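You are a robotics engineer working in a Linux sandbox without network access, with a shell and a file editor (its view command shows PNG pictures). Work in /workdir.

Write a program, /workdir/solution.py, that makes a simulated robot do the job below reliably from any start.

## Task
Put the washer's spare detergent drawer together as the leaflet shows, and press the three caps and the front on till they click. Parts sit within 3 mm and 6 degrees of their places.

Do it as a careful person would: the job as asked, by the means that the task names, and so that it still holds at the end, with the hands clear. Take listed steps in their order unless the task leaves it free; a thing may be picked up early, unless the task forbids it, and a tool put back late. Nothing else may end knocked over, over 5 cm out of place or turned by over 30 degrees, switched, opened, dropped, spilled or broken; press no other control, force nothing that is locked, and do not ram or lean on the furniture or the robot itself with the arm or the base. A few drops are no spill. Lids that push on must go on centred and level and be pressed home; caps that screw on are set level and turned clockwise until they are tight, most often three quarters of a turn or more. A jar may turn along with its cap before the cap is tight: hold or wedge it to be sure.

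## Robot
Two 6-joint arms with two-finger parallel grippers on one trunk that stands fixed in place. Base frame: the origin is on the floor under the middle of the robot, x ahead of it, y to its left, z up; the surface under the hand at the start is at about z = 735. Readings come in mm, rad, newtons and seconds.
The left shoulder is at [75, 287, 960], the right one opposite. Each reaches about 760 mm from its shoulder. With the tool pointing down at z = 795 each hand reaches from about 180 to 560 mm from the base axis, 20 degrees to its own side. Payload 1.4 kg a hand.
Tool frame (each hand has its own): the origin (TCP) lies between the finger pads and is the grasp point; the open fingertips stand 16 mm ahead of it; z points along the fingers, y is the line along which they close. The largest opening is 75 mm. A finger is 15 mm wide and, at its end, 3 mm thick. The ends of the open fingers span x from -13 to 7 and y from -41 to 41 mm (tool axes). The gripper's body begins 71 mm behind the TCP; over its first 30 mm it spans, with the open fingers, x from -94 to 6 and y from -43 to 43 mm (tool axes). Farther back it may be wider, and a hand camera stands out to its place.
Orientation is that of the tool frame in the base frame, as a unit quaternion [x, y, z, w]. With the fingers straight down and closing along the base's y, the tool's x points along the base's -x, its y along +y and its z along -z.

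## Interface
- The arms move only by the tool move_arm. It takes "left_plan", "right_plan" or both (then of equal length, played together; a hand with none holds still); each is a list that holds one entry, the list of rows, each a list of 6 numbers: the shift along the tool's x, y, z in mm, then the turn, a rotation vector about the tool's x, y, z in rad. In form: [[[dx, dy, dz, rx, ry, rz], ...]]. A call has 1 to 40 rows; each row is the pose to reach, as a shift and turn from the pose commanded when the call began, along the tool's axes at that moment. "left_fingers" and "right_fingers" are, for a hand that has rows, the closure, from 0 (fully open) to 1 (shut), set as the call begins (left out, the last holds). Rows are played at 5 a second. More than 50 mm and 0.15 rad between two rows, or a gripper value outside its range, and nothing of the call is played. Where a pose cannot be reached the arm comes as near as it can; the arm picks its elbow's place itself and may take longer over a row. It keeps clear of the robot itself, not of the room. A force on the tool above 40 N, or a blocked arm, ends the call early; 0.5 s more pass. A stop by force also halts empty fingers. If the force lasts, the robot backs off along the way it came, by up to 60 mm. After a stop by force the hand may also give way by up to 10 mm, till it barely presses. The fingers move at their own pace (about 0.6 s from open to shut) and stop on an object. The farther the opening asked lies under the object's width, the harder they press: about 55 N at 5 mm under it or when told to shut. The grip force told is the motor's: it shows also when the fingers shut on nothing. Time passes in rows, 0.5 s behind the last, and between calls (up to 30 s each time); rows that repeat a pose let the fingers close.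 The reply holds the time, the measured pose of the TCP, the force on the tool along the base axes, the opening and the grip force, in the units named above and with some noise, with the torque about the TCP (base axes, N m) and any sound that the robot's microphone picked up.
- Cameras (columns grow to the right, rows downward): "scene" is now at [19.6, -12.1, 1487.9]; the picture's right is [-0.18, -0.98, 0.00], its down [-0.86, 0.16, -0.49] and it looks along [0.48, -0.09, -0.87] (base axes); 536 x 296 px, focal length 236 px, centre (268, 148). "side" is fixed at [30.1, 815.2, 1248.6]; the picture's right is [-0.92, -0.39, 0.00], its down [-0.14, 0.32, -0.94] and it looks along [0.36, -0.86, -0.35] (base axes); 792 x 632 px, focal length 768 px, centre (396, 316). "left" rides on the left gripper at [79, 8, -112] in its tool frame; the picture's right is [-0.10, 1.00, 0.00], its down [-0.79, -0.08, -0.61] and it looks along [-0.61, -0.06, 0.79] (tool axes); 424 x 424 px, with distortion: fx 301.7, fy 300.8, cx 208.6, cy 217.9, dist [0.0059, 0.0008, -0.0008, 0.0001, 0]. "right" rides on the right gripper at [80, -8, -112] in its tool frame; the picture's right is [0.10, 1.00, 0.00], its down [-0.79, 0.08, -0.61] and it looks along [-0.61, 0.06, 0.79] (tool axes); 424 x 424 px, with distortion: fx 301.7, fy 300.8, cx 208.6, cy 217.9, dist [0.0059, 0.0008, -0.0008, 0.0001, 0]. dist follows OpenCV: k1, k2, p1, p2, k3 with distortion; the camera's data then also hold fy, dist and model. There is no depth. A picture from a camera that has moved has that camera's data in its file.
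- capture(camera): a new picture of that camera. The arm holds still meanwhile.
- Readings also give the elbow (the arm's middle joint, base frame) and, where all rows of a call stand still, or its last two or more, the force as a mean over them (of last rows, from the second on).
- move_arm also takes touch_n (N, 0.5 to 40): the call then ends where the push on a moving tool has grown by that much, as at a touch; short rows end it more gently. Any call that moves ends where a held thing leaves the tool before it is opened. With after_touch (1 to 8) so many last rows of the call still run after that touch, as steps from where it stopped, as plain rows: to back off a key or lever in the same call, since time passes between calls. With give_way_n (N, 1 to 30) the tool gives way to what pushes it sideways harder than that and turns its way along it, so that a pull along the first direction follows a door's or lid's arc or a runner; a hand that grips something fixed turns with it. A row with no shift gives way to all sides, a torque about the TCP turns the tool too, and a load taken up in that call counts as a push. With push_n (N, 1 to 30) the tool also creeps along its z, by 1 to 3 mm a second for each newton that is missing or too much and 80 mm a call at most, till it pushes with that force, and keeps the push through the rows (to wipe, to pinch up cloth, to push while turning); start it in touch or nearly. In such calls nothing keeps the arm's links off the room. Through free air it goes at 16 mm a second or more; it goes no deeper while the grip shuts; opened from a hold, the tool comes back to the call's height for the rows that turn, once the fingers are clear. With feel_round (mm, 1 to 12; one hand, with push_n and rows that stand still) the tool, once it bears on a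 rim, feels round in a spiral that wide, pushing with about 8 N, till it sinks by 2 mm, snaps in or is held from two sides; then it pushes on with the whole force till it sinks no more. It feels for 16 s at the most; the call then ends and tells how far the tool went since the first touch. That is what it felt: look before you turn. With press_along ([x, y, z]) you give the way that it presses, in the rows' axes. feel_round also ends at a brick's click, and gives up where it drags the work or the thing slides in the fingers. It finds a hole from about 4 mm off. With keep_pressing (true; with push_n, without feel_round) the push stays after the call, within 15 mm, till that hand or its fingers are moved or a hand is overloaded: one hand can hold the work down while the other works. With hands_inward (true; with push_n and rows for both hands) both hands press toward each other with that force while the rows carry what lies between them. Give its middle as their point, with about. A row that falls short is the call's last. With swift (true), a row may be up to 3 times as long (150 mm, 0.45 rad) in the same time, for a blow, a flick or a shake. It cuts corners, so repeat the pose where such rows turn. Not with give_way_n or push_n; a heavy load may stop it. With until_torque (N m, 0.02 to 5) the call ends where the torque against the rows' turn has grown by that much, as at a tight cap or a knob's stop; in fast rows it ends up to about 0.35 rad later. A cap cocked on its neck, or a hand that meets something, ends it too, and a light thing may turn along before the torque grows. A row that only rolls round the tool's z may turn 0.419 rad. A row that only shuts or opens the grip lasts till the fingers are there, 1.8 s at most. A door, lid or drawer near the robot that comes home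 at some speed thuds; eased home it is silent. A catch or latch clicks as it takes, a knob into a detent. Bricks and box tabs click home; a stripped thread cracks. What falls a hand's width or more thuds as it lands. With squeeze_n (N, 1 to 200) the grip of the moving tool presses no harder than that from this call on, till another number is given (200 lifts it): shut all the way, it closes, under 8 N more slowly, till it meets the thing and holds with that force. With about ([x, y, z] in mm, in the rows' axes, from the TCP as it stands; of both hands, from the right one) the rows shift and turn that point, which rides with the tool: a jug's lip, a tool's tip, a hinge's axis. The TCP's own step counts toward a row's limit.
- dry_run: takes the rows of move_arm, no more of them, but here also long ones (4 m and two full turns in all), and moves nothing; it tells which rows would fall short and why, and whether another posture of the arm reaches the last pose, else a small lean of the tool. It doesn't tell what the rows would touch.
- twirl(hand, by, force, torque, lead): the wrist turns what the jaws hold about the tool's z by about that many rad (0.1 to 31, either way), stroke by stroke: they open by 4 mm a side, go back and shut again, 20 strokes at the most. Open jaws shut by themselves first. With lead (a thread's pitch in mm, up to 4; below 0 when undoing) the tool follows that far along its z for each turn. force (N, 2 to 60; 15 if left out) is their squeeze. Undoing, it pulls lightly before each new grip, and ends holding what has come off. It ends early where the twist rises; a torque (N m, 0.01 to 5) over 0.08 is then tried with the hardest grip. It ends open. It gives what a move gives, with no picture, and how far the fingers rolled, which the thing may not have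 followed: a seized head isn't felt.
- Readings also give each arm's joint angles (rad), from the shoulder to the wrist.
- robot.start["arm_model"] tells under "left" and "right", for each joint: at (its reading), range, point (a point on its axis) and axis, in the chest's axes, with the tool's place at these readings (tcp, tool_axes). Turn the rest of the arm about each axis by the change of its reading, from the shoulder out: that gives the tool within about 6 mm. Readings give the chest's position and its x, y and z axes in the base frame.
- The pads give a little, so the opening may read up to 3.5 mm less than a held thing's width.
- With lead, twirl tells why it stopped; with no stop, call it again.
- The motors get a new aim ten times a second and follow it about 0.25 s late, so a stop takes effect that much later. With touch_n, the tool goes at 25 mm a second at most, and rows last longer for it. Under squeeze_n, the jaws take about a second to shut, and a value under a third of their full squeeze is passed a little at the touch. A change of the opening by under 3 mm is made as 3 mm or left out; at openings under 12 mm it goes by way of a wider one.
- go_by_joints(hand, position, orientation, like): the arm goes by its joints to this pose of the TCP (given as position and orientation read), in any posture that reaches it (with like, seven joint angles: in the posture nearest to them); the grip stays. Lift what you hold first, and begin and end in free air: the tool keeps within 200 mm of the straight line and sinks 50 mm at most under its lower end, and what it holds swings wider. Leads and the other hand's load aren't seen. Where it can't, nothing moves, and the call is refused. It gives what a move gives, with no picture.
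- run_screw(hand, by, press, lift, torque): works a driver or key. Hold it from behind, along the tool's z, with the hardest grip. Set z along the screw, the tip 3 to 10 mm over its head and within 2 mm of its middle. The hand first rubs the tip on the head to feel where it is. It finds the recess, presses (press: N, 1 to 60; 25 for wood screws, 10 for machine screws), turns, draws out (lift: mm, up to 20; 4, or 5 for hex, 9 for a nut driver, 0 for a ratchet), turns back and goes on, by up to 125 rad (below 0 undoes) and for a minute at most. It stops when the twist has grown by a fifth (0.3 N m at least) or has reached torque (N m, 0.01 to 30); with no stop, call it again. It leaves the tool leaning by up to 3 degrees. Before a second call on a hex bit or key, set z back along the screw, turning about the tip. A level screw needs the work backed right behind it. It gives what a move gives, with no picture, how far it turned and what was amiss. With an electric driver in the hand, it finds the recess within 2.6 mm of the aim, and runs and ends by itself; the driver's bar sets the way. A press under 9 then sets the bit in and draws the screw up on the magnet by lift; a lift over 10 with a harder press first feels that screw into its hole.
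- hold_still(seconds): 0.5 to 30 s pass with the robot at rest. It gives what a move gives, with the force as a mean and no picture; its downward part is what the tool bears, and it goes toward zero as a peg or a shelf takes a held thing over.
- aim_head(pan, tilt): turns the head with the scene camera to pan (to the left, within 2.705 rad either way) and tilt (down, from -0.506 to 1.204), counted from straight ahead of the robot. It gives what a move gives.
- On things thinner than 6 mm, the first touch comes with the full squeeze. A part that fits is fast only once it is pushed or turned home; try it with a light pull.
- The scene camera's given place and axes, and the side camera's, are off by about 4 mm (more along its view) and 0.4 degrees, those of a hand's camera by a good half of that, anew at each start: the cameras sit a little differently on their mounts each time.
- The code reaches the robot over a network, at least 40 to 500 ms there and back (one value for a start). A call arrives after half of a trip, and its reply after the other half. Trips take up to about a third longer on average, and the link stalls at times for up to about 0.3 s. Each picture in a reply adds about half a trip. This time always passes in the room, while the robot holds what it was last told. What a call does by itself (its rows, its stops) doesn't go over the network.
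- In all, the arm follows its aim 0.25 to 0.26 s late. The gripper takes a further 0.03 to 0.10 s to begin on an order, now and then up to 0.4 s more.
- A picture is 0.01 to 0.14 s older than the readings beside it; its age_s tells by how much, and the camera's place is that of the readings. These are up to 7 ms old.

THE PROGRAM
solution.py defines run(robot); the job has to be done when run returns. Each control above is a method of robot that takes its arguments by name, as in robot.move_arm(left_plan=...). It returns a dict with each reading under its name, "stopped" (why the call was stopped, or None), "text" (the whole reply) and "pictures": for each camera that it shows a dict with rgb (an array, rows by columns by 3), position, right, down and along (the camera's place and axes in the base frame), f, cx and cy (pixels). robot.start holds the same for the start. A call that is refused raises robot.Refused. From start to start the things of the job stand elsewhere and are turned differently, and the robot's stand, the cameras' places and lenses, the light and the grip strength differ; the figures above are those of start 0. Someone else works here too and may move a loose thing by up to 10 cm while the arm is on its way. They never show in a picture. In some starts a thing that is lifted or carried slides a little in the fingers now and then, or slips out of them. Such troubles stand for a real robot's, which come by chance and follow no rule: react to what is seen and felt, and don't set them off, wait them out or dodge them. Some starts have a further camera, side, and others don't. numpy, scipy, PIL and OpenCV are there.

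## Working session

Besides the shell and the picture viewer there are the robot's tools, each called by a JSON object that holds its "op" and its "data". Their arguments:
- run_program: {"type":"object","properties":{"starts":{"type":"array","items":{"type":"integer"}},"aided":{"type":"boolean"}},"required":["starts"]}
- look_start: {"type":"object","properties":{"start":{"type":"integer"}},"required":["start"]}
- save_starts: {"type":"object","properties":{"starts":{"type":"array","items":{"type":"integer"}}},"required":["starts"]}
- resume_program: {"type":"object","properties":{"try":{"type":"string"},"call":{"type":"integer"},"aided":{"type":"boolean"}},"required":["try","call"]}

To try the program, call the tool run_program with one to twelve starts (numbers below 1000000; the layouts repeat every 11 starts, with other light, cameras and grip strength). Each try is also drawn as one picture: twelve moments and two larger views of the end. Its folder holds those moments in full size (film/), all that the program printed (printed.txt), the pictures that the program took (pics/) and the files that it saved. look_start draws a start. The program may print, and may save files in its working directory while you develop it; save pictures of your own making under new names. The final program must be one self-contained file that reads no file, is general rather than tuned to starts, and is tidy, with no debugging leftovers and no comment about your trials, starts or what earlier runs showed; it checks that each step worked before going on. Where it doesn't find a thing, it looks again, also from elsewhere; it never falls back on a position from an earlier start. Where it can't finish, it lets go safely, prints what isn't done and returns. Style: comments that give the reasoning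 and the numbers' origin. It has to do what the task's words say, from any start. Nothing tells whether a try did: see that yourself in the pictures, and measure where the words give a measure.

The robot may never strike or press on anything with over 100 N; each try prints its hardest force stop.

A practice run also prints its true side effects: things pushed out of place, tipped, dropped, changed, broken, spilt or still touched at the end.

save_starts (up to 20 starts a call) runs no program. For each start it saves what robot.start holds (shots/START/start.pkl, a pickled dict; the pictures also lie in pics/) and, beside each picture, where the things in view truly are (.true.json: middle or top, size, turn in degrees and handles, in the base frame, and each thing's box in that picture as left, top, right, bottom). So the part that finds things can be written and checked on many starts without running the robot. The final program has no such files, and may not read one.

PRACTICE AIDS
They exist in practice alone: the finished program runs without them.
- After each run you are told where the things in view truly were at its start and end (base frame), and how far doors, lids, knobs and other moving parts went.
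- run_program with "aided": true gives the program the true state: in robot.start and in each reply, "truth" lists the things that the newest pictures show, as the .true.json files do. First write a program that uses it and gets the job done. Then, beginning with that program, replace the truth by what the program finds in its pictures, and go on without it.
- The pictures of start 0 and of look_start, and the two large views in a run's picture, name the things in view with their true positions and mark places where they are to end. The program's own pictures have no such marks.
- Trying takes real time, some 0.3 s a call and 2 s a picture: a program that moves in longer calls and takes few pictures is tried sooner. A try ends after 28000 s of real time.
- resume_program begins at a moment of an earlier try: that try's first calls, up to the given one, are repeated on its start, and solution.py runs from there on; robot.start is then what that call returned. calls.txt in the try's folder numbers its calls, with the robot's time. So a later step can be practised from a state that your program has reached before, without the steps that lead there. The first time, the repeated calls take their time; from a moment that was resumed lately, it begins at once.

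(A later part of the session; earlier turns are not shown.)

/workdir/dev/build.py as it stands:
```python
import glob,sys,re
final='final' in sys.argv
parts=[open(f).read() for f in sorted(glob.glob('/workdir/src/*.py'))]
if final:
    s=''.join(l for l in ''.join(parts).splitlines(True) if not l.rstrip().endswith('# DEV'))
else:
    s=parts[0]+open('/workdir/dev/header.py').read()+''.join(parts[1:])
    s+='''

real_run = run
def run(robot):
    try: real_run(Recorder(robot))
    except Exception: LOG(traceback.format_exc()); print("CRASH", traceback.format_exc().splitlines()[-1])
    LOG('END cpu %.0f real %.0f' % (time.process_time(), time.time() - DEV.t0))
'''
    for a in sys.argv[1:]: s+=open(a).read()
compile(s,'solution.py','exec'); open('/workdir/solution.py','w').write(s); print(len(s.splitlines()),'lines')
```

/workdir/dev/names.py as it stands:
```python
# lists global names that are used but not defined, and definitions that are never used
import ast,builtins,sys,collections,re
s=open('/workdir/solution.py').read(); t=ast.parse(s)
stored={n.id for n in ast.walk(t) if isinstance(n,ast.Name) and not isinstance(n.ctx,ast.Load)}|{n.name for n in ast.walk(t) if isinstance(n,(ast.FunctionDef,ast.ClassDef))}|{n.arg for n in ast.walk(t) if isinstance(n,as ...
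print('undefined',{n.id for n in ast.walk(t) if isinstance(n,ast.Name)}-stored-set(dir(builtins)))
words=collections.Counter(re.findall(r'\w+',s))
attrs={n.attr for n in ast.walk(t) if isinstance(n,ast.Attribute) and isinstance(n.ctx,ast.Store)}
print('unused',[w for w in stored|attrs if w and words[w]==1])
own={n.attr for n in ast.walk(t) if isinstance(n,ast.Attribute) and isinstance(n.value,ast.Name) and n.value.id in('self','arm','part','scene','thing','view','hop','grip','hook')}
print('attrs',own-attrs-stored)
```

{"op": "run_program", "data": {"starts": [22,23,24,25,26,27,28,29]}}

```text
start 22: the program ran to its end; ended at 1824 s after 688 calls; force stops 0; side effects: none; picture: runs/025_start22/film.png
truly, at the start (base frame, mm): detergent drawer shell middle [445.0, -33.0, 762.0], turned -81.0 degrees; divider middle [454.0, -320.0, 772.0], turned -81.0 degrees; divider middle [463.0, -380.0, 772.0], turned -81.0 degrees; green insert middle [433.0, 139.0, 767.0], turned -148.0 degrees; yellow insert middle [373.0, 229.0, 767.0], turned -90.0 degrees; blue insert middle [556.0, 261.0, 766.0], turned 158.0 degrees; green siphon cap middle [533.0, -504.0, 745.0], turned -20.0 degrees; yellow siphon cap middle [542.0, -306.0, 765.0], turned -81.0 degrees; blue siphon cap middle [459.0, 267.0, 765.0], turned -81.0 degrees; drawer front middle [511.0, -208.0, 761.0], turned -79.0 degrees; small orange t-shirt middle [501.0, 518.0, 766.0], its own corners (two of the hem, then the upper outer ends) [[469.0, 507.0, 744.0], [495.0, 500.0, 736.0], [559.0, 432.0, 736.0], [474.0, 618.0, 737.0]], the middle of its top edge [545.0, 535.0, 737.0], 21% lying open; small folded t-shirt middle [308.0, 777.0, 766.0], turned -89.0 degrees; small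 folded t-shirt middle [307.0, 780.0, 745.0], turned -91.0 degrees
truly, at the end (base frame, mm): detergent drawer shell middle [284.0, -54.0, 753.0], turned 102.0 degrees; divider middle [326.0, -102.0, 767.0], turned -78.0 degrees; divider middle [308.0, -19.0, 767.0], turned -78.0 degrees; green insert middle [271.0, -140.0, 762.0], turned -78.0 degrees; yellow insert middle [255.0, -66.0, 762.0], turned -78.0 degrees; blue insert middle [240.0, 6.0, 762.0], turned 103.0 degrees; green siphon cap middle [271.0, -140.0, 778.0], turned 126.0 degrees; yellow siphon cap middle [255.0, -66.0, 778.0], turned -127.0 degrees; blue siphon cap middle [240.0, 6.0, 778.0], turned -176.0 degrees; drawer front middle [257.0, 71.0, 765.0], turned 102.0 degrees; small folded t-shirt middle [308.0, 777.0, 766.0], turned -89.0 degrees; small folded t-shirt middle [307.0, 780.0, 745.0], turned -91.0 degrees
the left arm halted: forced drop
the left arm halted: forced drop
the green insert or its seat is not to be seen
the right arm halted: forced drop
the right arm halted: forced drop
The drawer is put together.

start 23: the program ran to its end; ended at 2357 s after 873 calls; force stops 0; side effects: none; picture: runs/025_start23/film.png
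truly, at the start (base frame, mm): detergent drawer shell middle [515.0, -128.0, 762.0], turned -90.0 degrees; divider middle [480.0, -413.0, 772.0], turned -90.0 degrees; divider middle [480.0, -473.0, 772.0], turned -90.0 degrees; green insert middle [371.0, -233.0, 758.0], turned 152.0 degrees; yellow insert middle [562.0, 63.0, 767.0], turned -32.0 degrees; blue insert middle [659.0, 74.0, 767.0], turned 2.0 degrees; green siphon cap middle [585.0, -564.0, 745.0], turned -2.0 degrees; yellow siphon cap middle [570.0, -413.0, 765.0], turned -90.0 degrees; blue siphon cap middle [559.0, 168.0, 755.0], turned 62.0 degrees; drawer front middle [513.0, -350.0, 761.0], turned -82.0 degrees; small orange t-shirt middle [551.0, 418.0, 766.0], its own corners (two of the hem, then the upper outer ends) [[519.0, 407.0, 744.0], [545.0, 400.0, 736.0], [609.0, 332.0, 736.0], [524.0, 518.0, 737.0]], the middle of its top edge [595.0, 435.0, 737.0], 21% lying open; small folded t-shirt middle [358.0, 677.0, 766.0], turned -89.0 degrees; small folded t-shirt middle [357.0, 680.0, 745.0], turned -91.0 degrees
truly, at the end (base frame, mm): detergent drawer shell middle [317.0, -4.0, 753.0], turned -86.0 degrees; divider middle [280.0, 80.0, 746.0], turned -171.0 degrees; divider middle [289.0, -36.0, 767.0], turned 94.0 degrees; green insert middle [341.0, 79.0, 762.0], turned 94.0 degrees; yellow insert middle [347.0, 4.0, 762.0], turned -86.0 degrees; blue insert middle [353.0, -71.0, 762.0], turned 94.0 degrees; green siphon cap middle [341.0, 79.0, 778.0], turned 22.0 degrees; yellow siphon cap middle [347.0, 4.0, 778.0], turned 124.0 degrees; blue siphon cap middle [353.0, -71.0, 778.0], turned -29.0 degrees; drawer front middle [327.0, -132.0, 765.0], turned -85.0 degrees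; small folded t-shirt middle [358.0, 677.0, 766.0], turned -89.0 degrees; small folded t-shirt middle [357.0, 680.0, 745.0], turned -91.0 degrees
the right arm halted: forced drop
the right arm halted: forced drop
there is no room for the drawer
there is no room for the drawer
there is no room for the drawer
there is no room for the drawer
there is no room for the drawer
the right arm halted: forced drop
the left arm halted: forced drop
the left arm halted: forced drop
the right arm halted: forced drop
the left arm halted: forced drop
the right arm halted: stopped in row 6 (right hand): the held thing left the tool; the commanded pose is now the measured one
Not done: first divider

start 24: the program ran to its end; ended at 2159 s after 880 calls; force stops 0; side effects: none; picture: runs/025_start24/film.png
truly, at the start (base frame, mm): detergent drawer shell middle [442.0, 236.0, 762.0], turned -12.0 degrees; divider middle [477.0, -36.0, 772.0], turned -90.0 degrees; divider middle [477.0, -96.0, 772.0], turned -90.0 degrees; green insert middle [485.0, 441.0, 767.0], turned 19.0 degrees; yellow insert middle [433.0, 593.0, 767.0], turned -122.0 degrees; blue insert middle [667.0, 374.0, 765.0], turned -19.0 degrees; green siphon cap middle [552.0, -201.0, 745.0], turned -65.0 degrees; yellow siphon cap middle [567.0, -35.0, 765.0], turned -90.0 degrees; blue siphon cap middle [568.0, 545.0, 765.0], turned -90.0 degrees; drawer front middle [514.0, 39.0, 761.0], turned -128.0 degrees; washer drawer parts board middle [540.0, 240.0, 745.0], turned -90.0 degrees
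truly, at the end (base frame, mm): detergent drawer shell middle [319.0, -22.0, 753.0], turned 80.0 degrees; divider middle [340.0, -70.0, 740.0], turned 143.0 degrees; divider middle [351.0, -11.0, 740.0], turned -143.0 degrees; green insert middle [275.0, -98.0, 762.0], turned -100.0 degrees; yellow insert middle [288.0, -22.0, 762.0], turned 80.0 degrees; blue insert middle [300.0, 52.0, 762.0], turned -100.0 degrees; green siphon cap middle [275.0, -98.0, 778.0], turned -86.0 degrees; yellow siphon cap middle [288.0, -22.0, 778.0], turned -6.0 degrees; blue siphon cap middle [300.0, 52.0, 778.0], turned -24.0 degrees; drawer front middle [341.0, 104.0, 765.0], turned 80.0 degrees
the right arm halted: forced drop
the right arm halted: forced drop
the part isn't rightly between the fingers
the part isn't rightly between the fingers
the part isn't rightly between the fingers
the part isn't rightly between the fingers
there is no room for the drawer
there is no room for the drawer
the part isn't rightly between the fingers
the part isn't rightly between the fingers
the part isn't rightly between the fingers
the left arm halted: stopped in row 3 (left hand): the held thing left the tool; the commanded pose is now the measured one
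the part isn't rightly between the fingers
the left arm halted: forced drop
the left arm halted: forced drop
Not done: first divider, second divider

start 25: the program ran to its end; ended at 3277 s after 1175 calls; force stops 0; side effects: none; picture: runs/025_start25/film.png
truly, at the start (base frame, mm): detergent drawer shell middle [453.0, -54.0, 762.0], turned -86.0 degrees; divider middle [437.0, -341.0, 772.0], turned -86.0 degrees; divider middle [441.0, -400.0, 772.0], turned -86.0 degrees; green insert middle [591.0, 0.0, 767.0], turned 137.0 degrees; yellow insert middle [433.0, 187.0, 767.0], turned 9.0 degrees; blue insert middle [582.0, 206.0, 767.0], turned -144.0 degrees; green siphon cap middle [541.0, -433.0, 755.0], turned -177.0 degrees; yellow siphon cap middle [527.0, -335.0, 765.0], turned -86.0 degrees; blue siphon cap middle [494.0, 244.0, 765.0], turned -86.0 degrees; drawer front middle [467.0, -263.0, 770.0], turned -86.0 degrees; small orange t-shirt middle [501.0, 518.0, 766.0], its own corners (two of the hem, then the upper outer ends) [[469.0, 507.0, 744.0], [495.0, 500.0, 736.0], [559.0, 432.0, 736.0], [474.0, 618.0, 737.0]], the middle of its top edge [545.0, 535.0, 737.0], 21% lying open; small folded t-shirt middle [308.0, 777.0, 766.0], turned -89.0 degrees; small folded t-shirt middle [307.0, 780.0, 745.0], turned -91.0 degrees
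truly, at the end (base frame, mm): detergent drawer shell middle [275.0, -30.0, 753.0], turned 98.0 degrees; divider middle [314.0, -80.0, 767.0], turned 98.0 degrees; divider middle [450.0, -215.0, 745.0], turned -98.0 degrees; green insert middle [256.0, -114.0, 762.0], turned -82.0 degrees; yellow insert middle [246.0, -40.0, 762.0], turned -82.0 degrees; blue insert middle [235.0, 34.0, 762.0], turned 98.0 degrees; green siphon cap middle [256.0, -114.0, 778.0], turned 71.0 degrees; yellow siphon cap middle [246.0, -40.0, 778.0], turned 58.0 degrees; blue siphon cap middle [235.0, 34.0, 778.0], turned -152.0 degrees; drawer front middle [257.0, 97.0, 765.0], turned 98.0 degrees; small folded t-shirt middle [308.0, 777.0, 766.0], turned -89.0 degrees; small folded t-shirt middle [307.0, 780.0, 745.0], turned -91.0 degrees
the left arm halted: out of reach
the right arm halted: forced drop
the right arm halted: forced drop
the second divider is not to be seen
the first divider hasn't come upright
the right arm halted: stopped in row 17 (right hand): the held thing left the tool; the commanded pose is now the measured one
the first divider hasn't come upright
the part isn't rightly between the fingers
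the first divider hasn't come upright
the left arm halted: forced drop
the blue insert or its seat is not to be seen
the right arm halted: out of reach
the right arm halted: forced drop
the right arm halted: forced drop
the part isn't rightly between the fingers
the left arm halted: forced drop
Not done: second divider

start 26: the program ran to its end; ended at 1675 s after 668 calls; force stops 0; side effects: none; picture: runs/025_start26/film.png
truly, at the start (base frame, mm): detergent drawer shell middle [456.0, -11.0, 762.0], turned -91.0 degrees; divider middle [415.0, -295.0, 772.0], turned -91.0 degrees; divider middle [414.0, -355.0, 772.0], turned -91.0 degrees; green insert middle [381.0, 210.0, 767.0], turned -14.0 degrees; yellow insert middle [454.0, 390.0, 763.0], turned -106.0 degrees; blue insert middle [600.0, -93.0, 767.0], turned 73.0 degrees; green siphon cap middle [486.0, -369.0, 755.0], turned 89.0 degrees; yellow siphon cap middle [505.0, -297.0, 765.0], turned -91.0 degrees; blue siphon cap middle [523.0, 283.0, 765.0], turned -91.0 degrees; drawer front middle [452.0, -221.0, 770.0], turned -91.0 degrees; washer drawer parts board middle [486.0, -21.0, 745.0], turned -91.0 degrees
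truly, at the end (base frame, mm): detergent drawer shell middle [284.0, -20.0, 753.0], turned 100.0 degrees; divider middle [323.0, -69.0, 767.0], turned -80.0 degrees; divider middle [308.0, 14.0, 767.0], turned -80.0 degrees; green insert middle [267.0, -105.0, 762.0], turned -80.0 degrees; yellow insert middle [254.0, -31.0, 762.0], turned 100.0 degrees; blue insert middle [241.0, 43.0, 762.0], turned -80.0 degrees; green siphon cap middle [267.0, -105.0, 778.0], turned 34.0 degrees; yellow siphon cap middle [254.0, -31.0, 778.0], turned -39.0 degrees; blue siphon cap middle [241.0, 43.0, 778.0], turned -54.0 degrees; drawer front middle [262.0, 106.0, 765.0], turned 100.0 degrees; small folded t-shirt middle [308.0, 827.0, 766.0], turned -89.0 degrees; small folded t-shirt middle [307.0, 830.0, 745.0], turned -91.0 degrees
the right arm halted: forced drop
the left arm halted: forced drop
the left arm halted: forced drop
the left arm halted: stopped in row 11 (left hand): the held thing left the tool; the commanded pose is now the measured one
the part isn't rightly between the fingers
The drawer is put together.

start 27: the program ran to its end; ended at 2026 s after 797 calls; force stops 0; side effects: none; picture: runs/025_start27/film.png
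truly, at the start (base frame, mm): detergent drawer shell middle [434.0, 243.0, 762.0], turned -37.0 degrees; divider middle [478.0, -25.0, 772.0], turned -90.0 degrees; divider middle [478.0, -85.0, 772.0], turned -90.0 degrees; green insert middle [671.0, 260.0, 765.0], turned -74.0 degrees; yellow insert middle [398.0, 622.0, 763.0], turned -59.0 degrees; blue insert middle [524.0, 441.0, 767.0], turned 125.0 degrees; green siphon cap middle [568.0, -85.0, 765.0], turned -90.0 degrees; yellow siphon cap middle [568.0, -25.0, 765.0], turned -90.0 degrees; blue siphon cap middle [572.0, 533.0, 755.0], turned -170.0 degrees; drawer front middle [509.0, 53.0, 761.0], turned -94.0 degrees; washer drawer parts board middle [543.0, 250.0, 745.0], turned -90.0 degrees
truly, at the end (base frame, mm): detergent drawer shell middle [329.0, 49.0, 753.0], turned 101.0 degrees; divider middle [369.0, 2.0, 767.0], turned 101.0 degrees; divider middle [395.0, 289.0, 736.0], turned 180.0 degrees; green insert middle [314.0, -35.0, 762.0], turned -79.0 degrees; yellow insert middle [300.0, 38.0, 762.0], turned -79.0 degrees; blue insert middle [286.0, 112.0, 762.0], turned 101.0 degrees; green siphon cap middle [314.0, -35.0, 778.0], turned 11.0 degrees; yellow siphon cap middle [300.0, 38.0, 778.0], turned 0.0 degrees; blue siphon cap middle [286.0, 112.0, 778.0], turned 40.0 degrees; drawer front middle [304.0, 175.0, 765.0], turned 101.0 degrees
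the left arm halted: forced drop
the right arm halted: forced drop
the right arm halted: forced drop
the part isn't rightly between the fingers
there is no room for the drawer
the part isn't rightly between the fingers
the second divider can't be gripped
there is no room for the drawer
the left arm halted: stopped in row 19 (left hand): the held thing left the tool; the commanded pose is now the measured one
the right arm halted: forced drop
the left arm halted: forced drop
the left arm halted: forced drop
Not done: second divider

start 28: the program ran to its end; ended at 1991 s after 710 calls; force stops 0; side effects: none; picture: runs/025_start28/film.png
truly, at the start (base frame, mm): detergent drawer shell middle [548.0, 6.0, 762.0], turned 79.0 degrees; divider middle [445.0, -269.0, 772.0], turned -88.0 degrees; divider middle [446.0, -329.0, 772.0], turned -88.0 degrees; green insert middle [627.0, 241.0, 765.0], turned -9.0 degrees; yellow insert middle [542.0, 359.0, 767.0], turned -56.0 degrees; blue insert middle [260.0, 265.0, 758.0], turned 69.0 degrees; green siphon cap middle [536.0, -326.0, 765.0], turned -88.0 degrees; yellow siphon cap middle [518.0, -235.0, 755.0], turned 24.0 degrees; blue siphon cap middle [512.0, 234.0, 755.0], turned -71.0 degrees; drawer front middle [478.0, -193.0, 770.0], turned -88.0 degrees; small orange t-shirt middle [501.0, 568.0, 766.0], its own corners (two of the hem, then the upper outer ends) [[469.0, 557.0, 744.0], [495.0, 550.0, 736.0], [559.0, 482.0, 736.0], [474.0, 668.0, 737.0]], the middle of its top edge [545.0, 585.0, 737.0], 21% lying open; small folded t-shirt middle [308.0, 827.0, 766.0], turned -89.0 degrees; small folded t-shirt middle [307.0, 830.0, 745.0], turned -91.0 degrees
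truly, at the end (base frame, mm): detergent drawer shell middle [268.0, 17.0, 753.0], turned 87.0 degrees; divider middle [294.0, -67.0, 746.0], turned -8.0 degrees; divider middle [301.0, 45.0, 767.0], turned -93.0 degrees; green insert middle [232.0, -62.0, 762.0], turned -93.0 degrees; yellow insert middle [238.0, 13.0, 762.0], turned -93.0 degrees; blue insert middle [242.0, 87.0, 762.0], turned -93.0 degrees; green siphon cap middle [232.0, -62.0, 778.0], turned -167.0 degrees; yellow siphon cap middle [238.0, 13.0, 778.0], turned -54.0 degrees; blue siphon cap middle [242.0, 87.0, 778.0], turned -24.0 degrees; drawer front middle [268.0, 176.0, 751.0], turned 86.0 degrees; small folded t-shirt middle [308.0, 827.0, 766.0], turned -89.0 degrees; small folded t-shirt middle [307.0, 830.0, 745.0], turned -91.0 degrees
the right arm halted: forced drop
the part isn't rightly between the fingers
there is no room for the drawer
there is no room for the drawer
there is no room for the drawer
there is no room for the drawer
the left arm halted: forced drop
the left arm halted: forced drop
the right arm halted: forced drop
the right arm halted: forced drop
the left arm halted: forced drop
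the left arm halted: stopped in row 16 (left hand): the held thing left the tool; the commanded pose is now the measured one
the right arm halted: forced drop
the first divider can't be gripped
the first divider can't be gripped
the first divider can't be gripped
the first divider can't be gripped
the first divider can't be gripped
Not done: front, first divider

start 29: the program ran to its end; ended at 1885 s after 776 calls; force stops 0; side effects: none; picture: runs/025_start29/film.png
truly, at the start (base frame, mm): detergent drawer shell middle [504.0, 154.0, 762.0], turned -9.0 degrees; divider middle [498.0, -124.0, 772.0], turned -87.0 degrees; divider middle [501.0, -184.0, 772.0], turned -87.0 degrees; green insert middle [636.0, 313.0, 767.0], turned 71.0 degrees; yellow insert middle [461.0, 503.0, 767.0], turned -175.0 degrees; blue insert middle [641.0, 469.0, 767.0], turned 92.0 degrees; green siphon cap middle [590.0, -288.0, 745.0], turned -85.0 degrees; yellow siphon cap middle [588.0, -120.0, 765.0], turned -87.0 degrees; blue siphon cap middle [553.0, 379.0, 755.0], turned 132.0 degrees; drawer front middle [530.0, -47.0, 770.0], turned -87.0 degrees; washer drawer parts board middle [550.0, 154.0, 745.0], turned -87.0 degrees
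truly, at the end (base frame, mm): detergent drawer shell middle [311.0, -1.0, 753.0], turned -91.0 degrees; divider middle [281.0, 55.0, 767.0], turned -91.0 degrees; divider middle [280.0, -31.0, 767.0], turned -91.0 degrees; green insert middle [343.0, 80.0, 762.0], turned 89.0 degrees; yellow insert middle [342.0, 4.0, 762.0], turned 89.0 degrees; blue insert middle [341.0, -70.0, 762.0], turned 89.0 degrees; green siphon cap middle [343.0, 80.0, 778.0], turned 122.0 degrees; yellow siphon cap middle [342.0, 4.0, 778.0], turned 2.0 degrees; blue siphon cap middle [341.0, -70.0, 778.0], turned 126.0 degrees; drawer front middle [310.0, -129.0, 765.0], turned -91.0 degrees
the left arm halted: forced drop
the left arm halted: forced drop
the right arm halted: forced drop
the right arm halted: forced drop
the left arm halted: forced drop
the part isn't rightly between the fingers
the right arm halted: forced drop
The drawer is put together.
```

```bash
cd /workdir && cp -r src src_026 && python3 dev/build.py final && python3 dev/names.py; grep -nE "DEV|LOG|SNAP|SEEN|open\(|truth|pickle" solution.py | head; sed -n 1,32p solution.py; cp solution.py final_026.py
```

```text
2266 lines
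undefined set()
unused ['run']
attrs {'snug'}
889:    def open(self, width):
1941:        arm.open(min(width, FULL_WIDTH))
import copy
import itertools
from collections import namedtuple
from functools import cached_property, lru_cache, partial

import cv2
import numpy as np
from numpy.lib.stride_tricks import sliding_window_view
from scipy.linalg import block_diag
from scipy.spatial import ConvexHull
from scipy.spatial.transform import Rotation

cv2.setNumThreads(1)

# ---------------------------------------------------------------- geometry
# Poses are 4 x 4 matrices in mm; all helpers take stacks of them as well.

DEG = np.pi / 180
X, Y, Z = EYE = np.eye(3)
DOWN = np.diag([-1., 1., -1.])      # tool axes with the fingers straight down
norm = np.linalg.norm


def turn(v):
    """Rotation matrices of rotation vectors (Rodrigues' formula)."""
    v = np.asarray(v, float)
    a = norm(v, axis=-1)[..., None, None] / np.pi
    k = np.zeros(v.shape + (3,))
    k[..., (2, 0, 1), (1, 2, 0)] = v
    k[..., (1, 2, 0), (2, 0, 1)] = -v
    return EYE + np.sinc(a) * k + 0.5 * np.sinc(a / 2) ** 2 * k @ k
```

{"op": "run_program", "data": {"starts": [59,60,61,62,63,64,65,66,67,68,69]}}

```text
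start 59: the program ran to its end; ended at 1219 s after 566 calls; force stops 0; side effects: none; picture: runs/026_start59/film.png
truly, at the start (base frame, mm): detergent drawer shell middle [456.0, -11.0, 762.0], turned -91.0 degrees; divider middle [415.0, -295.0, 772.0], turned -91.0 degrees; divider middle [414.0, -355.0, 772.0], turned -91.0 degrees; green insert middle [381.0, 210.0, 767.0], turned -14.0 degrees; yellow insert middle [454.0, 390.0, 763.0], turned -106.0 degrees; blue insert middle [600.0, -93.0, 767.0], turned 73.0 degrees; green siphon cap middle [486.0, -369.0, 755.0], turned 89.0 degrees; yellow siphon cap middle [505.0, -297.0, 765.0], turned -91.0 degrees; blue siphon cap middle [523.0, 283.0, 765.0], turned -91.0 degrees; drawer front middle [452.0, -221.0, 770.0], turned -91.0 degrees; washer drawer parts board middle [486.0, -21.0, 745.0], turned -91.0 degrees
truly, at the end (base frame, mm): detergent drawer shell middle [280.0, 19.0, 753.0], turned 84.0 degrees; divider middle [304.0, -39.0, 767.0], turned -96.0 degrees; divider middle [313.0, 46.0, 767.0], turned -96.0 degrees; green insert middle [241.0, -58.0, 762.0], turned -96.0 degrees; yellow insert middle [249.0, 16.0, 762.0], turned 84.0 degrees; blue insert middle [256.0, 90.0, 762.0], turned -96.0 degrees; green siphon cap middle [241.0, -58.0, 778.0], turned -87.0 degrees; yellow siphon cap middle [249.0, 16.0, 778.0], turned 67.0 degrees; blue siphon cap middle [256.0, 90.0, 778.0], turned 77.0 degrees; drawer front middle [293.0, 147.0, 765.0], turned 84.0 degrees; small folded t-shirt middle [308.0, 827.0, 766.0], turned -89.0 degrees; small folded t-shirt middle [307.0, 830.0, 745.0], turned -91.0 degrees
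The drawer is put together.

start 60: the program ran to its end; ended at 1488 s after 679 calls; force stops 0; side effects: none; picture: runs/026_start60/film.png
truly, at the start (base frame, mm): detergent drawer shell middle [434.0, 243.0, 762.0], turned -37.0 degrees; divider middle [478.0, -25.0, 772.0], turned -90.0 degrees; divider middle [478.0, -85.0, 772.0], turned -90.0 degrees; green insert middle [671.0, 260.0, 765.0], turned -74.0 degrees; yellow insert middle [398.0, 622.0, 763.0], turned -59.0 degrees; blue insert middle [524.0, 441.0, 767.0], turned 125.0 degrees; green siphon cap middle [568.0, -85.0, 765.0], turned -90.0 degrees; yellow siphon cap middle [568.0, -25.0, 765.0], turned -90.0 degrees; blue siphon cap middle [572.0, 533.0, 755.0], turned -170.0 degrees; drawer front middle [509.0, 53.0, 761.0], turned -94.0 degrees
truly, at the end (base frame, mm): detergent drawer shell middle [319.0, 10.0, 753.0], turned 96.0 degrees; divider middle [356.0, -41.0, 767.0], turned -83.0 degrees; divider middle [346.0, 43.0, 767.0], turned -84.0 degrees; green insert middle [297.0, -73.0, 762.0], turned -84.0 degrees; yellow insert middle [289.0, 1.0, 762.0], turned 96.0 degrees; blue insert middle [282.0, 76.0, 762.0], turned -84.0 degrees; green siphon cap middle [297.0, -73.0, 778.0], turned 23.0 degrees; yellow siphon cap middle [289.0, 1.0, 778.0], turned 127.0 degrees; blue siphon cap middle [282.0, 76.0, 778.0], turned -147.0 degrees; drawer front middle [305.0, 138.0, 765.0], turned 96.0 degrees
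the left arm halted: stopped in row 6 (left hand): the held thing left the tool; the commanded pose is now the measured one
the left arm halted: stopped in row 8 (left hand): the held thing left the tool; the commanded pose is now the measured one
the left arm halted: stopped in row 10 (left hand): the held thing left the tool; the commanded pose is now the measured one
the left arm halted: stopped in row 7 (left hand): the held thing left the tool; the commanded pose is now the measured one
The drawer is put together.

start 61: the program ran to its end; ended at 1266 s after 556 calls; force stops 0; side effects: none; picture: runs/026_start61/film.png
truly, at the start (base frame, mm): detergent drawer shell middle [548.0, 6.0, 762.0], turned 79.0 degrees; divider middle [445.0, -269.0, 772.0], turned -88.0 degrees; divider middle [446.0, -329.0, 772.0], turned -88.0 degrees; green insert middle [627.0, 241.0, 765.0], turned -9.0 degrees; yellow insert middle [542.0, 359.0, 767.0], turned -56.0 degrees; blue insert middle [260.0, 265.0, 758.0], turned 69.0 degrees; green siphon cap middle [536.0, -326.0, 765.0], turned -88.0 degrees; yellow siphon cap middle [518.0, -235.0, 755.0], turned 24.0 degrees; blue siphon cap middle [512.0, 234.0, 755.0], turned -71.0 degrees; drawer front middle [478.0, -193.0, 770.0], turned -88.0 degrees; small orange t-shirt middle [501.0, 568.0, 766.0], its own corners (two of the hem, then the upper outer ends) [[469.0, 557.0, 744.0], [495.0, 550.0, 736.0], [559.0, 482.0, 736.0], [474.0, 668.0, 737.0]], the middle of its top edge [545.0, 585.0, 737.0], 21% lying open; small folded t-shirt middle [308.0, 827.0, 766.0], turned -89.0 degrees
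truly, at the end (base frame, mm): detergent drawer shell middle [275.0, 2.0, 753.0], turned 85.0 degrees; divider middle [300.0, -55.0, 767.0], turned -94.0 degrees; divider middle [307.0, 29.0, 767.0], turned -95.0 degrees; green insert middle [237.0, -76.0, 762.0], turned -95.0 degrees; yellow insert middle [243.0, 0.0, 762.0], turned 85.0 degrees; blue insert middle [249.0, 73.0, 762.0], turned -94.0 degrees; green siphon cap middle [237.0, -76.0, 778.0], turned -57.0 degrees; yellow siphon cap middle [243.0, 0.0, 778.0], turned -107.0 degrees; blue siphon cap middle [249.0, 73.0, 778.0], turned 93.0 degrees; drawer front middle [285.0, 130.0, 765.0], turned 85.0 degrees; small folded t-shirt middle [308.0, 827.0, 766.0], turned -89.0 degrees; small folded t-shirt middle [307.0, 830.0, 745.0], turned -91.0 degrees
The drawer is put together.

start 62: the program ran to its end; ended at 1523 s after 714 calls; force stops 0; side effects: none; picture: runs/026_start62/film.png
truly, at the start (base frame, mm): detergent drawer shell middle [504.0, 154.0, 762.0], turned -9.0 degrees; divider middle [498.0, -124.0, 772.0], turned -87.0 degrees; divider middle [501.0, -184.0, 772.0], turned -87.0 degrees; green insert middle [636.0, 313.0, 767.0], turned 71.0 degrees; yellow insert middle [461.0, 503.0, 767.0], turned -175.0 degrees; blue insert middle [641.0, 469.0, 767.0], turned 92.0 degrees; green siphon cap middle [590.0, -288.0, 745.0], turned -85.0 degrees; yellow siphon cap middle [588.0, -120.0, 765.0], turned -87.0 degrees; blue siphon cap middle [553.0, 379.0, 755.0], turned 132.0 degrees; drawer front middle [530.0, -47.0, 770.0], turned -87.0 degrees; washer drawer parts board middle [550.0, 154.0, 745.0], turned -87.0 degrees
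truly, at the end (base frame, mm): detergent drawer shell middle [315.0, 10.0, 753.0], turned -79.0 degrees; divider middle [276.0, 59.0, 767.0], turned -79.0 degrees; divider middle [291.0, -25.0, 767.0], turned -79.0 degrees; green insert middle [331.0, 96.0, 762.0], turned 101.0 degrees; yellow insert middle [344.0, 23.0, 762.0], turned 101.0 degrees; blue insert middle [359.0, -51.0, 762.0], turned 101.0 degrees; green siphon cap middle [331.0, 96.0, 778.0], turned 106.0 degrees; yellow siphon cap middle [344.0, 23.0, 778.0], turned -110.0 degrees; blue siphon cap middle [359.0, -51.0, 778.0], turned -158.0 degrees; drawer front middle [339.0, -116.0, 765.0], turned -79.0 degrees
the left arm halted: stopped in row 7 (left hand): the held thing left the tool; the commanded pose is now the measured one
the part isn't rightly between the fingers
the part isn't rightly between the fingers
The drawer is put together.

start 63: the program ran to its end; ended at 1551 s after 585 calls; force stops 0; side effects: none; picture: runs/026_start63/film.png
truly, at the start (base frame, mm): detergent drawer shell middle [588.0, 44.0, 762.0], turned 74.0 degrees; divider middle [487.0, -228.0, 772.0], turned -92.0 degrees; divider middle [485.0, -288.0, 772.0], turned -92.0 degrees; green insert middle [370.0, 200.0, 758.0], turned -175.0 degrees; yellow insert middle [324.0, 374.0, 758.0], turned -162.0 degrees; blue insert middle [521.0, 442.0, 764.0], turned -82.0 degrees; green siphon cap middle [573.0, -358.0, 745.0], turned -168.0 degrees; yellow siphon cap middle [577.0, -231.0, 765.0], turned -92.0 degrees; blue siphon cap middle [596.0, 293.0, 755.0], turned 90.0 degrees; drawer front middle [524.0, -155.0, 770.0], turned -92.0 degrees; washer drawer parts board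 middle [560.0, 44.0, 745.0], turned -92.0 degrees
truly, at the end (base frame, mm): detergent drawer shell middle [302.0, 6.0, 753.0], turned 86.0 degrees; divider middle [328.0, -51.0, 767.0], turned -94.0 degrees; divider middle [335.0, 33.0, 767.0], turned -94.0 degrees; green insert middle [266.0, -72.0, 762.0], turned 86.0 degrees; yellow insert middle [272.0, 2.0, 762.0], turned 86.0 degrees; blue insert middle [276.0, 78.0, 762.0], turned -94.0 degrees; green siphon cap middle [266.0, -72.0, 778.0], turned -16.0 degrees; yellow siphon cap middle [272.0, 2.0, 778.0], turned 99.0 degrees; blue siphon cap middle [276.0, 78.0, 778.0], turned -28.0 degrees; drawer front middle [312.0, 134.0, 765.0], turned 86.0 degrees
The drawer is put together.

start 64: the program ran to its end; ended at 1463 s after 610 calls; force stops 0; side effects: none; picture: runs/026_start64/film.png
truly, at the start (base frame, mm): detergent drawer shell middle [578.0, 38.0, 762.0], turned 5.0 degrees; divider middle [478.0, -225.0, 772.0], turned -90.0 degrees; divider middle [478.0, -285.0, 772.0], turned -90.0 degrees; green insert middle [393.0, 144.0, 763.0], turned 19.0 degrees; yellow insert middle [342.0, 412.0, 758.0], turned -122.0 degrees; blue insert middle [261.0, 156.0, 758.0], turned -48.0 degrees; green siphon cap middle [578.0, -298.0, 755.0], turned 24.0 degrees; yellow siphon cap middle [568.0, -225.0, 765.0], turned -90.0 degrees; blue siphon cap middle [591.0, 315.0, 754.0], turned 60.0 degrees; drawer front middle [543.0, -125.0, 761.0], turned -36.0 degrees; washer drawer parts board middle [543.0, 50.0, 745.0], turned -90.0 degrees
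truly, at the end (base frame, mm): detergent drawer shell middle [314.0, -37.0, 753.0], turned -90.0 degrees; divider middle [283.0, 18.0, 767.0], turned -90.0 degrees; divider middle [284.0, -67.0, 767.0], turned -90.0 degrees; green insert middle [344.0, 45.0, 762.0], turned -90.0 degrees; yellow insert middle [345.0, -30.0, 762.0], turned 90.0 degrees; blue insert middle [346.0, -106.0, 762.0], turned 91.0 degrees; green siphon cap middle [344.0, 45.0, 778.0], turned 106.0 degrees; yellow siphon cap middle [345.0, -30.0, 778.0], turned 161.0 degrees; blue siphon cap middle [346.0, -106.0, 778.0], turned -121.0 degrees; drawer front middle [315.0, -165.0, 765.0], turned -89.0 degrees
the part isn't rightly between the fingers
the part isn't rightly between the fingers
The drawer is put together.

start 65: the program ran to its end; ended at 1349 s after 605 calls; force stops 0; side effects: none; picture: runs/026_start65/film.png
truly, at the start (base frame, mm): detergent drawer shell middle [588.0, 40.0, 762.0], turned 3.0 degrees; divider middle [470.0, -214.0, 772.0], turned -93.0 degrees; divider middle [466.0, -274.0, 772.0], turned -93.0 degrees; green insert middle [511.0, 259.0, 767.0], turned 2.0 degrees; yellow insert middle [552.0, 431.0, 767.0], turned 178.0 degrees; blue insert middle [668.0, 239.0, 767.0], turned -76.0 degrees; green siphon cap middle [545.0, -304.0, 755.0], turned 88.0 degrees; yellow siphon cap middle [559.0, -219.0, 765.0], turned -93.0 degrees; blue siphon cap middle [590.0, 271.0, 755.0], turned -29.0 degrees; drawer front middle [498.0, -141.0, 761.0], turned -68.0 degrees; small orange t-shirt middle [551.0, 618.0, 766.0], its own corners (two of the hem, then the upper outer ends) [[519.0, 607.0, 744.0], [545.0, 600.0,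 736.0], [609.0, 532.0, 736.0], [524.0, 718.0, 737.0]], the middle of its top edge [595.0, 635.0, 737.0], 21% lying open
truly, at the end (base frame, mm): detergent drawer shell middle [313.0, 7.0, 753.0], turned -88.0 degrees; divider middle [282.0, 61.0, 767.0], turned -89.0 degrees; divider middle [284.0, -24.0, 767.0], turned -88.0 degrees; green insert middle [341.0, 89.0, 762.0], turned -88.0 degrees; yellow insert middle [343.0, 14.0, 762.0], turned 92.0 degrees; blue insert middle [346.0, -61.0, 762.0], turned -88.0 degrees; green siphon cap middle [341.0, 89.0, 778.0], turned 124.0 degrees; yellow siphon cap middle [343.0, 14.0, 778.0], turned 134.0 degrees; blue siphon cap middle [346.0, -61.0, 778.0], turned -163.0 degrees; drawer front middle [318.0, -122.0, 765.0], turned -88.0 degrees
the right arm halted: stopped in row 11 (right hand): the held thing left the tool; the commanded pose is now the measured one
The drawer is put together.

start 66: the program ran to its end; ended at 1272 s after 581 calls; force stops 0; side effects: none; picture: runs/026_start66/film.png
truly, at the start (base frame, mm): detergent drawer shell middle [445.0, -33.0, 762.0], turned -81.0 degrees; divider middle [454.0, -320.0, 772.0], turned -81.0 degrees; divider middle [463.0, -380.0, 772.0], turned -81.0 degrees; green insert middle [433.0, 139.0, 767.0], turned -148.0 degrees; yellow insert middle [373.0, 229.0, 767.0], turned -90.0 degrees; blue insert middle [556.0, 261.0, 766.0], turned 158.0 degrees; green siphon cap middle [533.0, -504.0, 745.0], turned -20.0 degrees; yellow siphon cap middle [542.0, -306.0, 765.0], turned -81.0 degrees; blue siphon cap middle [459.0, 267.0, 765.0], turned -81.0 degrees; drawer front middle [511.0, -208.0, 761.0], turned -79.0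 degrees; small orange t-shirt middle [501.0, 518.0, 766.0], its own corners (two of the hem, then the upper outer ends) [[469.0, 507.0, 744.0], [495.0, 500.0, 736.0], [559.0, 432.0, 736.0], [474.0, 618.0, 737.0]], the middle of its top edge [545.0, 535.0, 737.0], 21% lying open; small folded t-shirt middle [308.0, 777.0, 766.0], turned -89.0 degrees; small folded t-shirt middle [307.0, 780.0, 745.0], turned -91.0 degrees
truly, at the end (base frame, mm): detergent drawer shell middle [280.0, -61.0, 753.0], turned 101.0 degrees; divider middle [320.0, -109.0, 767.0], turned -79.0 degrees; divider middle [304.0, -26.0, 767.0], turned -79.0 degrees; green insert middle [266.0, -146.0, 762.0], turned 101.0 degrees; yellow insert middle [251.0, -73.0, 762.0], turned 101.0 degrees; blue insert middle [237.0, 1.0, 762.0], turned 101.0 degrees; green siphon cap middle [266.0, -146.0, 778.0], turned 100.0 degrees; yellow siphon cap middle [251.0, -73.0, 778.0], turned 87.0 degrees; blue siphon cap middle [237.0, 1.0, 778.0], turned -160.0 degrees; drawer front middle [256.0, 65.0, 765.0], turned 101.0 degrees; small folded t-shirt middle [308.0, 777.0, 766.0], turned -89.0 degrees; small folded t-shirt middle [307.0, 780.0, 745.0], turned -91.0 degrees
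The drawer is put together.

start 67: the program ran to its end; ended at 1555 s after 598 calls; force stops 0; side effects: none; picture: runs/026_start67/film.png
truly, at the start (base frame, mm): detergent drawer shell middle [515.0, -128.0, 762.0], turned -90.0 degrees; divider middle [480.0, -413.0, 772.0], turned -90.0 degrees; divider middle [480.0, -473.0, 772.0], turned -90.0 degrees; green insert middle [371.0, -233.0, 758.0], turned 152.0 degrees; yellow insert middle [562.0, 63.0, 767.0], turned -32.0 degrees; blue insert middle [659.0, 74.0, 767.0], turned 2.0 degrees; green siphon cap middle [585.0, -564.0, 745.0], turned -2.0 degrees; yellow siphon cap middle [570.0, -413.0, 765.0], turned -90.0 degrees; blue siphon cap middle [559.0, 168.0, 755.0], turned 62.0 degrees; drawer front middle [513.0, -350.0, 761.0], turned -82.0 degrees; small orange t-shirt middle [551.0, 418.0, 766.0], its own corners (two of the hem, then the upper outer ends) [[519.0, 407.0, 744.0], [545.0, 400.0, 736.0], [609.0, 332.0, 736.0], [524.0, 518.0, 737.0]], the middle of its top edge [595.0, 435.0, 737.0], 21% lying open; small folded t-shirt middle [358.0, 677.0, 766.0], turned -89.0 degrees; small folded t-shirt middle [357.0, 680.0, 745.0], turned -91.0 degrees
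truly, at the end (base frame, mm): detergent drawer shell middle [300.0, -2.0, 753.0], turned 91.0 degrees; divider middle [331.0, -57.0, 767.0], turned -89.0 degrees; divider middle [331.0, 28.0, 767.0], turned -90.0 degrees; green insert middle [271.0, -84.0, 762.0], turned -89.0 degrees; yellow insert middle [270.0, -9.0, 762.0], turned -89.0 degrees; blue insert middle [269.0, 66.0, 762.0], turned 91.0 degrees; green siphon cap middle [271.0, -84.0, 778.0], turned -93.0 degrees; yellow siphon cap middle [270.0, -9.0, 778.0], turned -90.0 degrees; blue siphon cap middle [269.0, 66.0, 778.0], turned 87.0 degrees; drawer front middle [298.0, 126.0, 765.0], turned 91.0 degrees; small folded t-shirt middle [358.0, 677.0, 766.0], turned -89.0 degrees; small folded t-shirt middle [357.0, 680.0, 745.0], turned -91.0 degrees
The drawer is put together.

start 68: the program ran to its end; ended at 1338 s after 586 calls; force stops 0; side effects: none; picture: runs/026_start68/film.png
truly, at the start (base frame, mm): detergent drawer shell middle [442.0, 236.0, 762.0], turned -12.0 degrees; divider middle [477.0, -36.0, 772.0], turned -90.0 degrees; divider middle [477.0, -96.0, 772.0], turned -90.0 degrees; green insert middle [485.0, 441.0, 767.0], turned 19.0 degrees; yellow insert middle [433.0, 593.0, 767.0], turned -122.0 degrees; blue insert middle [667.0, 374.0, 765.0], turned -19.0 degrees; green siphon cap middle [552.0, -201.0, 745.0], turned -65.0 degrees; yellow siphon cap middle [567.0, -35.0, 765.0], turned -90.0 degrees; blue siphon cap middle [568.0, 545.0, 765.0], turned -90.0 degrees; drawer front middle [514.0, 39.0, 761.0], turned -128.0 degrees; washer drawer parts board middle [540.0, 240.0, 745.0], turned -90.0 degrees
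truly, at the end (base frame, mm): detergent drawer shell middle [308.0, 7.0, 753.0], turned 96.0 degrees; divider middle [344.0, -45.0, 767.0], turned -84.0 degrees; divider middle [335.0, 40.0, 767.0], turned -85.0 degrees; green insert middle [285.0, -76.0, 762.0], turned -84.0 degrees; yellow insert middle [277.0, -2.0, 762.0], turned 96.0 degrees; blue insert middle [270.0, 72.0, 762.0], turned -84.0 degrees; green siphon cap middle [285.0, -76.0, 778.0], turned -73.0 degrees; yellow siphon cap middle [277.0, -2.0, 778.0], turned 14.0 degrees; blue siphon cap middle [270.0, 72.0, 778.0], turned -99.0 degrees; drawer front middle [295.0, 135.0, 765.0], turned 96.0 degrees
The drawer is put together.

start 69: the program ran to its end; ended at 1204 s after 552 calls; force stops 0; side effects: none; picture: runs/026_start69/film.png
truly, at the start (base frame, mm): detergent drawer shell middle [453.0, -54.0, 762.0], turned -86.0 degrees; divider middle [437.0, -341.0, 772.0], turned -86.0 degrees; divider middle [441.0, -400.0, 772.0], turned -86.0 degrees; green insert middle [591.0, 0.0, 767.0], turned 137.0 degrees; yellow insert middle [433.0, 187.0, 767.0], turned 9.0 degrees; blue insert middle [582.0, 206.0, 767.0], turned -144.0 degrees; green siphon cap middle [541.0, -433.0, 755.0], turned -177.0 degrees; yellow siphon cap middle [527.0, -335.0, 765.0], turned -86.0 degrees; blue siphon cap middle [494.0, 244.0, 765.0], turned -86.0 degrees; drawer front middle [467.0, -263.0, 770.0], turned -86.0 degrees; washer drawer parts board middle [484.0, -62.0, 745.0], turned -86.0 degrees
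truly, at the end (base frame, mm): detergent drawer shell middle [268.0, -29.0, 753.0], turned 88.0 degrees; divider middle [297.0, -85.0, 767.0], turned -92.0 degrees; divider middle [298.0, -1.0, 767.0], turned -92.0 degrees; green insert middle [235.0, -109.0, 762.0], turned 88.0 degrees; yellow insert middle [237.0, -34.0, 762.0], turned -92.0 degrees; blue insert middle [239.0, 41.0, 762.0], turned 88.0 degrees; green siphon cap middle [235.0, -109.0, 778.0], turned -61.0 degrees; yellow siphon cap middle [237.0, -34.0, 778.0], turned -93.0 degrees; blue siphon cap middle [239.0, 41.0, 778.0], turned -163.0 degrees; drawer front middle [272.0, 99.0, 765.0], turned 89.0 degrees; small folded t-shirt middle [308.0, 777.0, 766.0], turned -89.0 degrees; small folded t-shirt middle [307.0, 780.0, 745.0], turned -91.0 degrees
The drawer is put together.
```

```bash
cd /workdir && ls && cmp solution.py final_026.py && echo same && diff -r src src_026 && wc -l src/* && head -30 solution.py
```

```text
dev
final_026.py
m.jpg
m.png
m0.png
m1.png
m3.png
m9.png
m_scene.png
m_side.png
pics
runs
shots
solution.py
src
src_011
src_013
src_015
src_021
src_023
src_026
start0
tl.py
y.png
z.png
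same
   111 src/10_geom.py
    78 src/20_shape.py
    49 src/25_parts.py
   262 src/30_view.py
    99 src/40_belief.py
   318 src/50_arm.py
   575 src/60_things.py
   275 src/70_plan.py
   530 src/80_job.py
  2297 total
import copy
import itertools
from collections import namedtuple
from functools import cached_property, lru_cache, partial

import cv2
import numpy as np
from numpy.lib.stride_tricks import sliding_window_view
from scipy.linalg import block_diag
from scipy.spatial import ConvexHull
from scipy.spatial.transform import Rotation

cv2.setNumThreads(1)

# ---------------------------------------------------------------- geometry
# Poses are 4 x 4 matrices in mm; all helpers take stacks of them as well.

DEG = np.pi / 180
X, Y, Z = EYE = np.eye(3)
DOWN = np.diag([-1., 1., -1.])      # tool axes with the fingers straight down
norm = np.linalg.norm


def turn(v):
    """Rotation matrices of rotation vectors (Rodrigues' formula)."""
    v = np.asarray(v, float)
    a = norm(v, axis=-1)[..., None, None] / np.pi
    k = np.zeros(v.shape + (3,))
    k[..., (2, 0, 1), (1, 2, 0)] = v
    k[..., (1, 2, 0), (2, 0, 1)] = -v
```

```bash
cd /workdir && ls runs | tail -30 && ls runs/026_start60 | head -20 && cat runs/026_start60/printed.txt
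```

```text
023_start54
023_start55
023_start56
023_start57
023_start58
024_start11
024_start13
024_start15
024_start17
024_start19
024_start21
025_start22
025_start23
025_start24
025_start25
025_start26
025_start27
025_start28
025_start29
026_start59
026_start60
026_start61
026_start62
026_start63
026_start64
026_start65
026_start66
026_start67
026_start68
026_start69
calls.txt
film
film.png
pics
printed.txt
solution.py
the left arm halted: stopped in row 6 (left hand): the held thing left the tool; the commanded pose is now the measured one
the left arm halted: stopped in row 8 (left hand): the held thing left the tool; the commanded pose is now the measured one
the left arm halted: stopped in row 10 (left hand): the held thing left the tool; the commanded pose is now the measured one
the left arm halted: stopped in row 7 (left hand): the held thing left the tool; the commanded pose is now the measured one
The drawer is put together.
```

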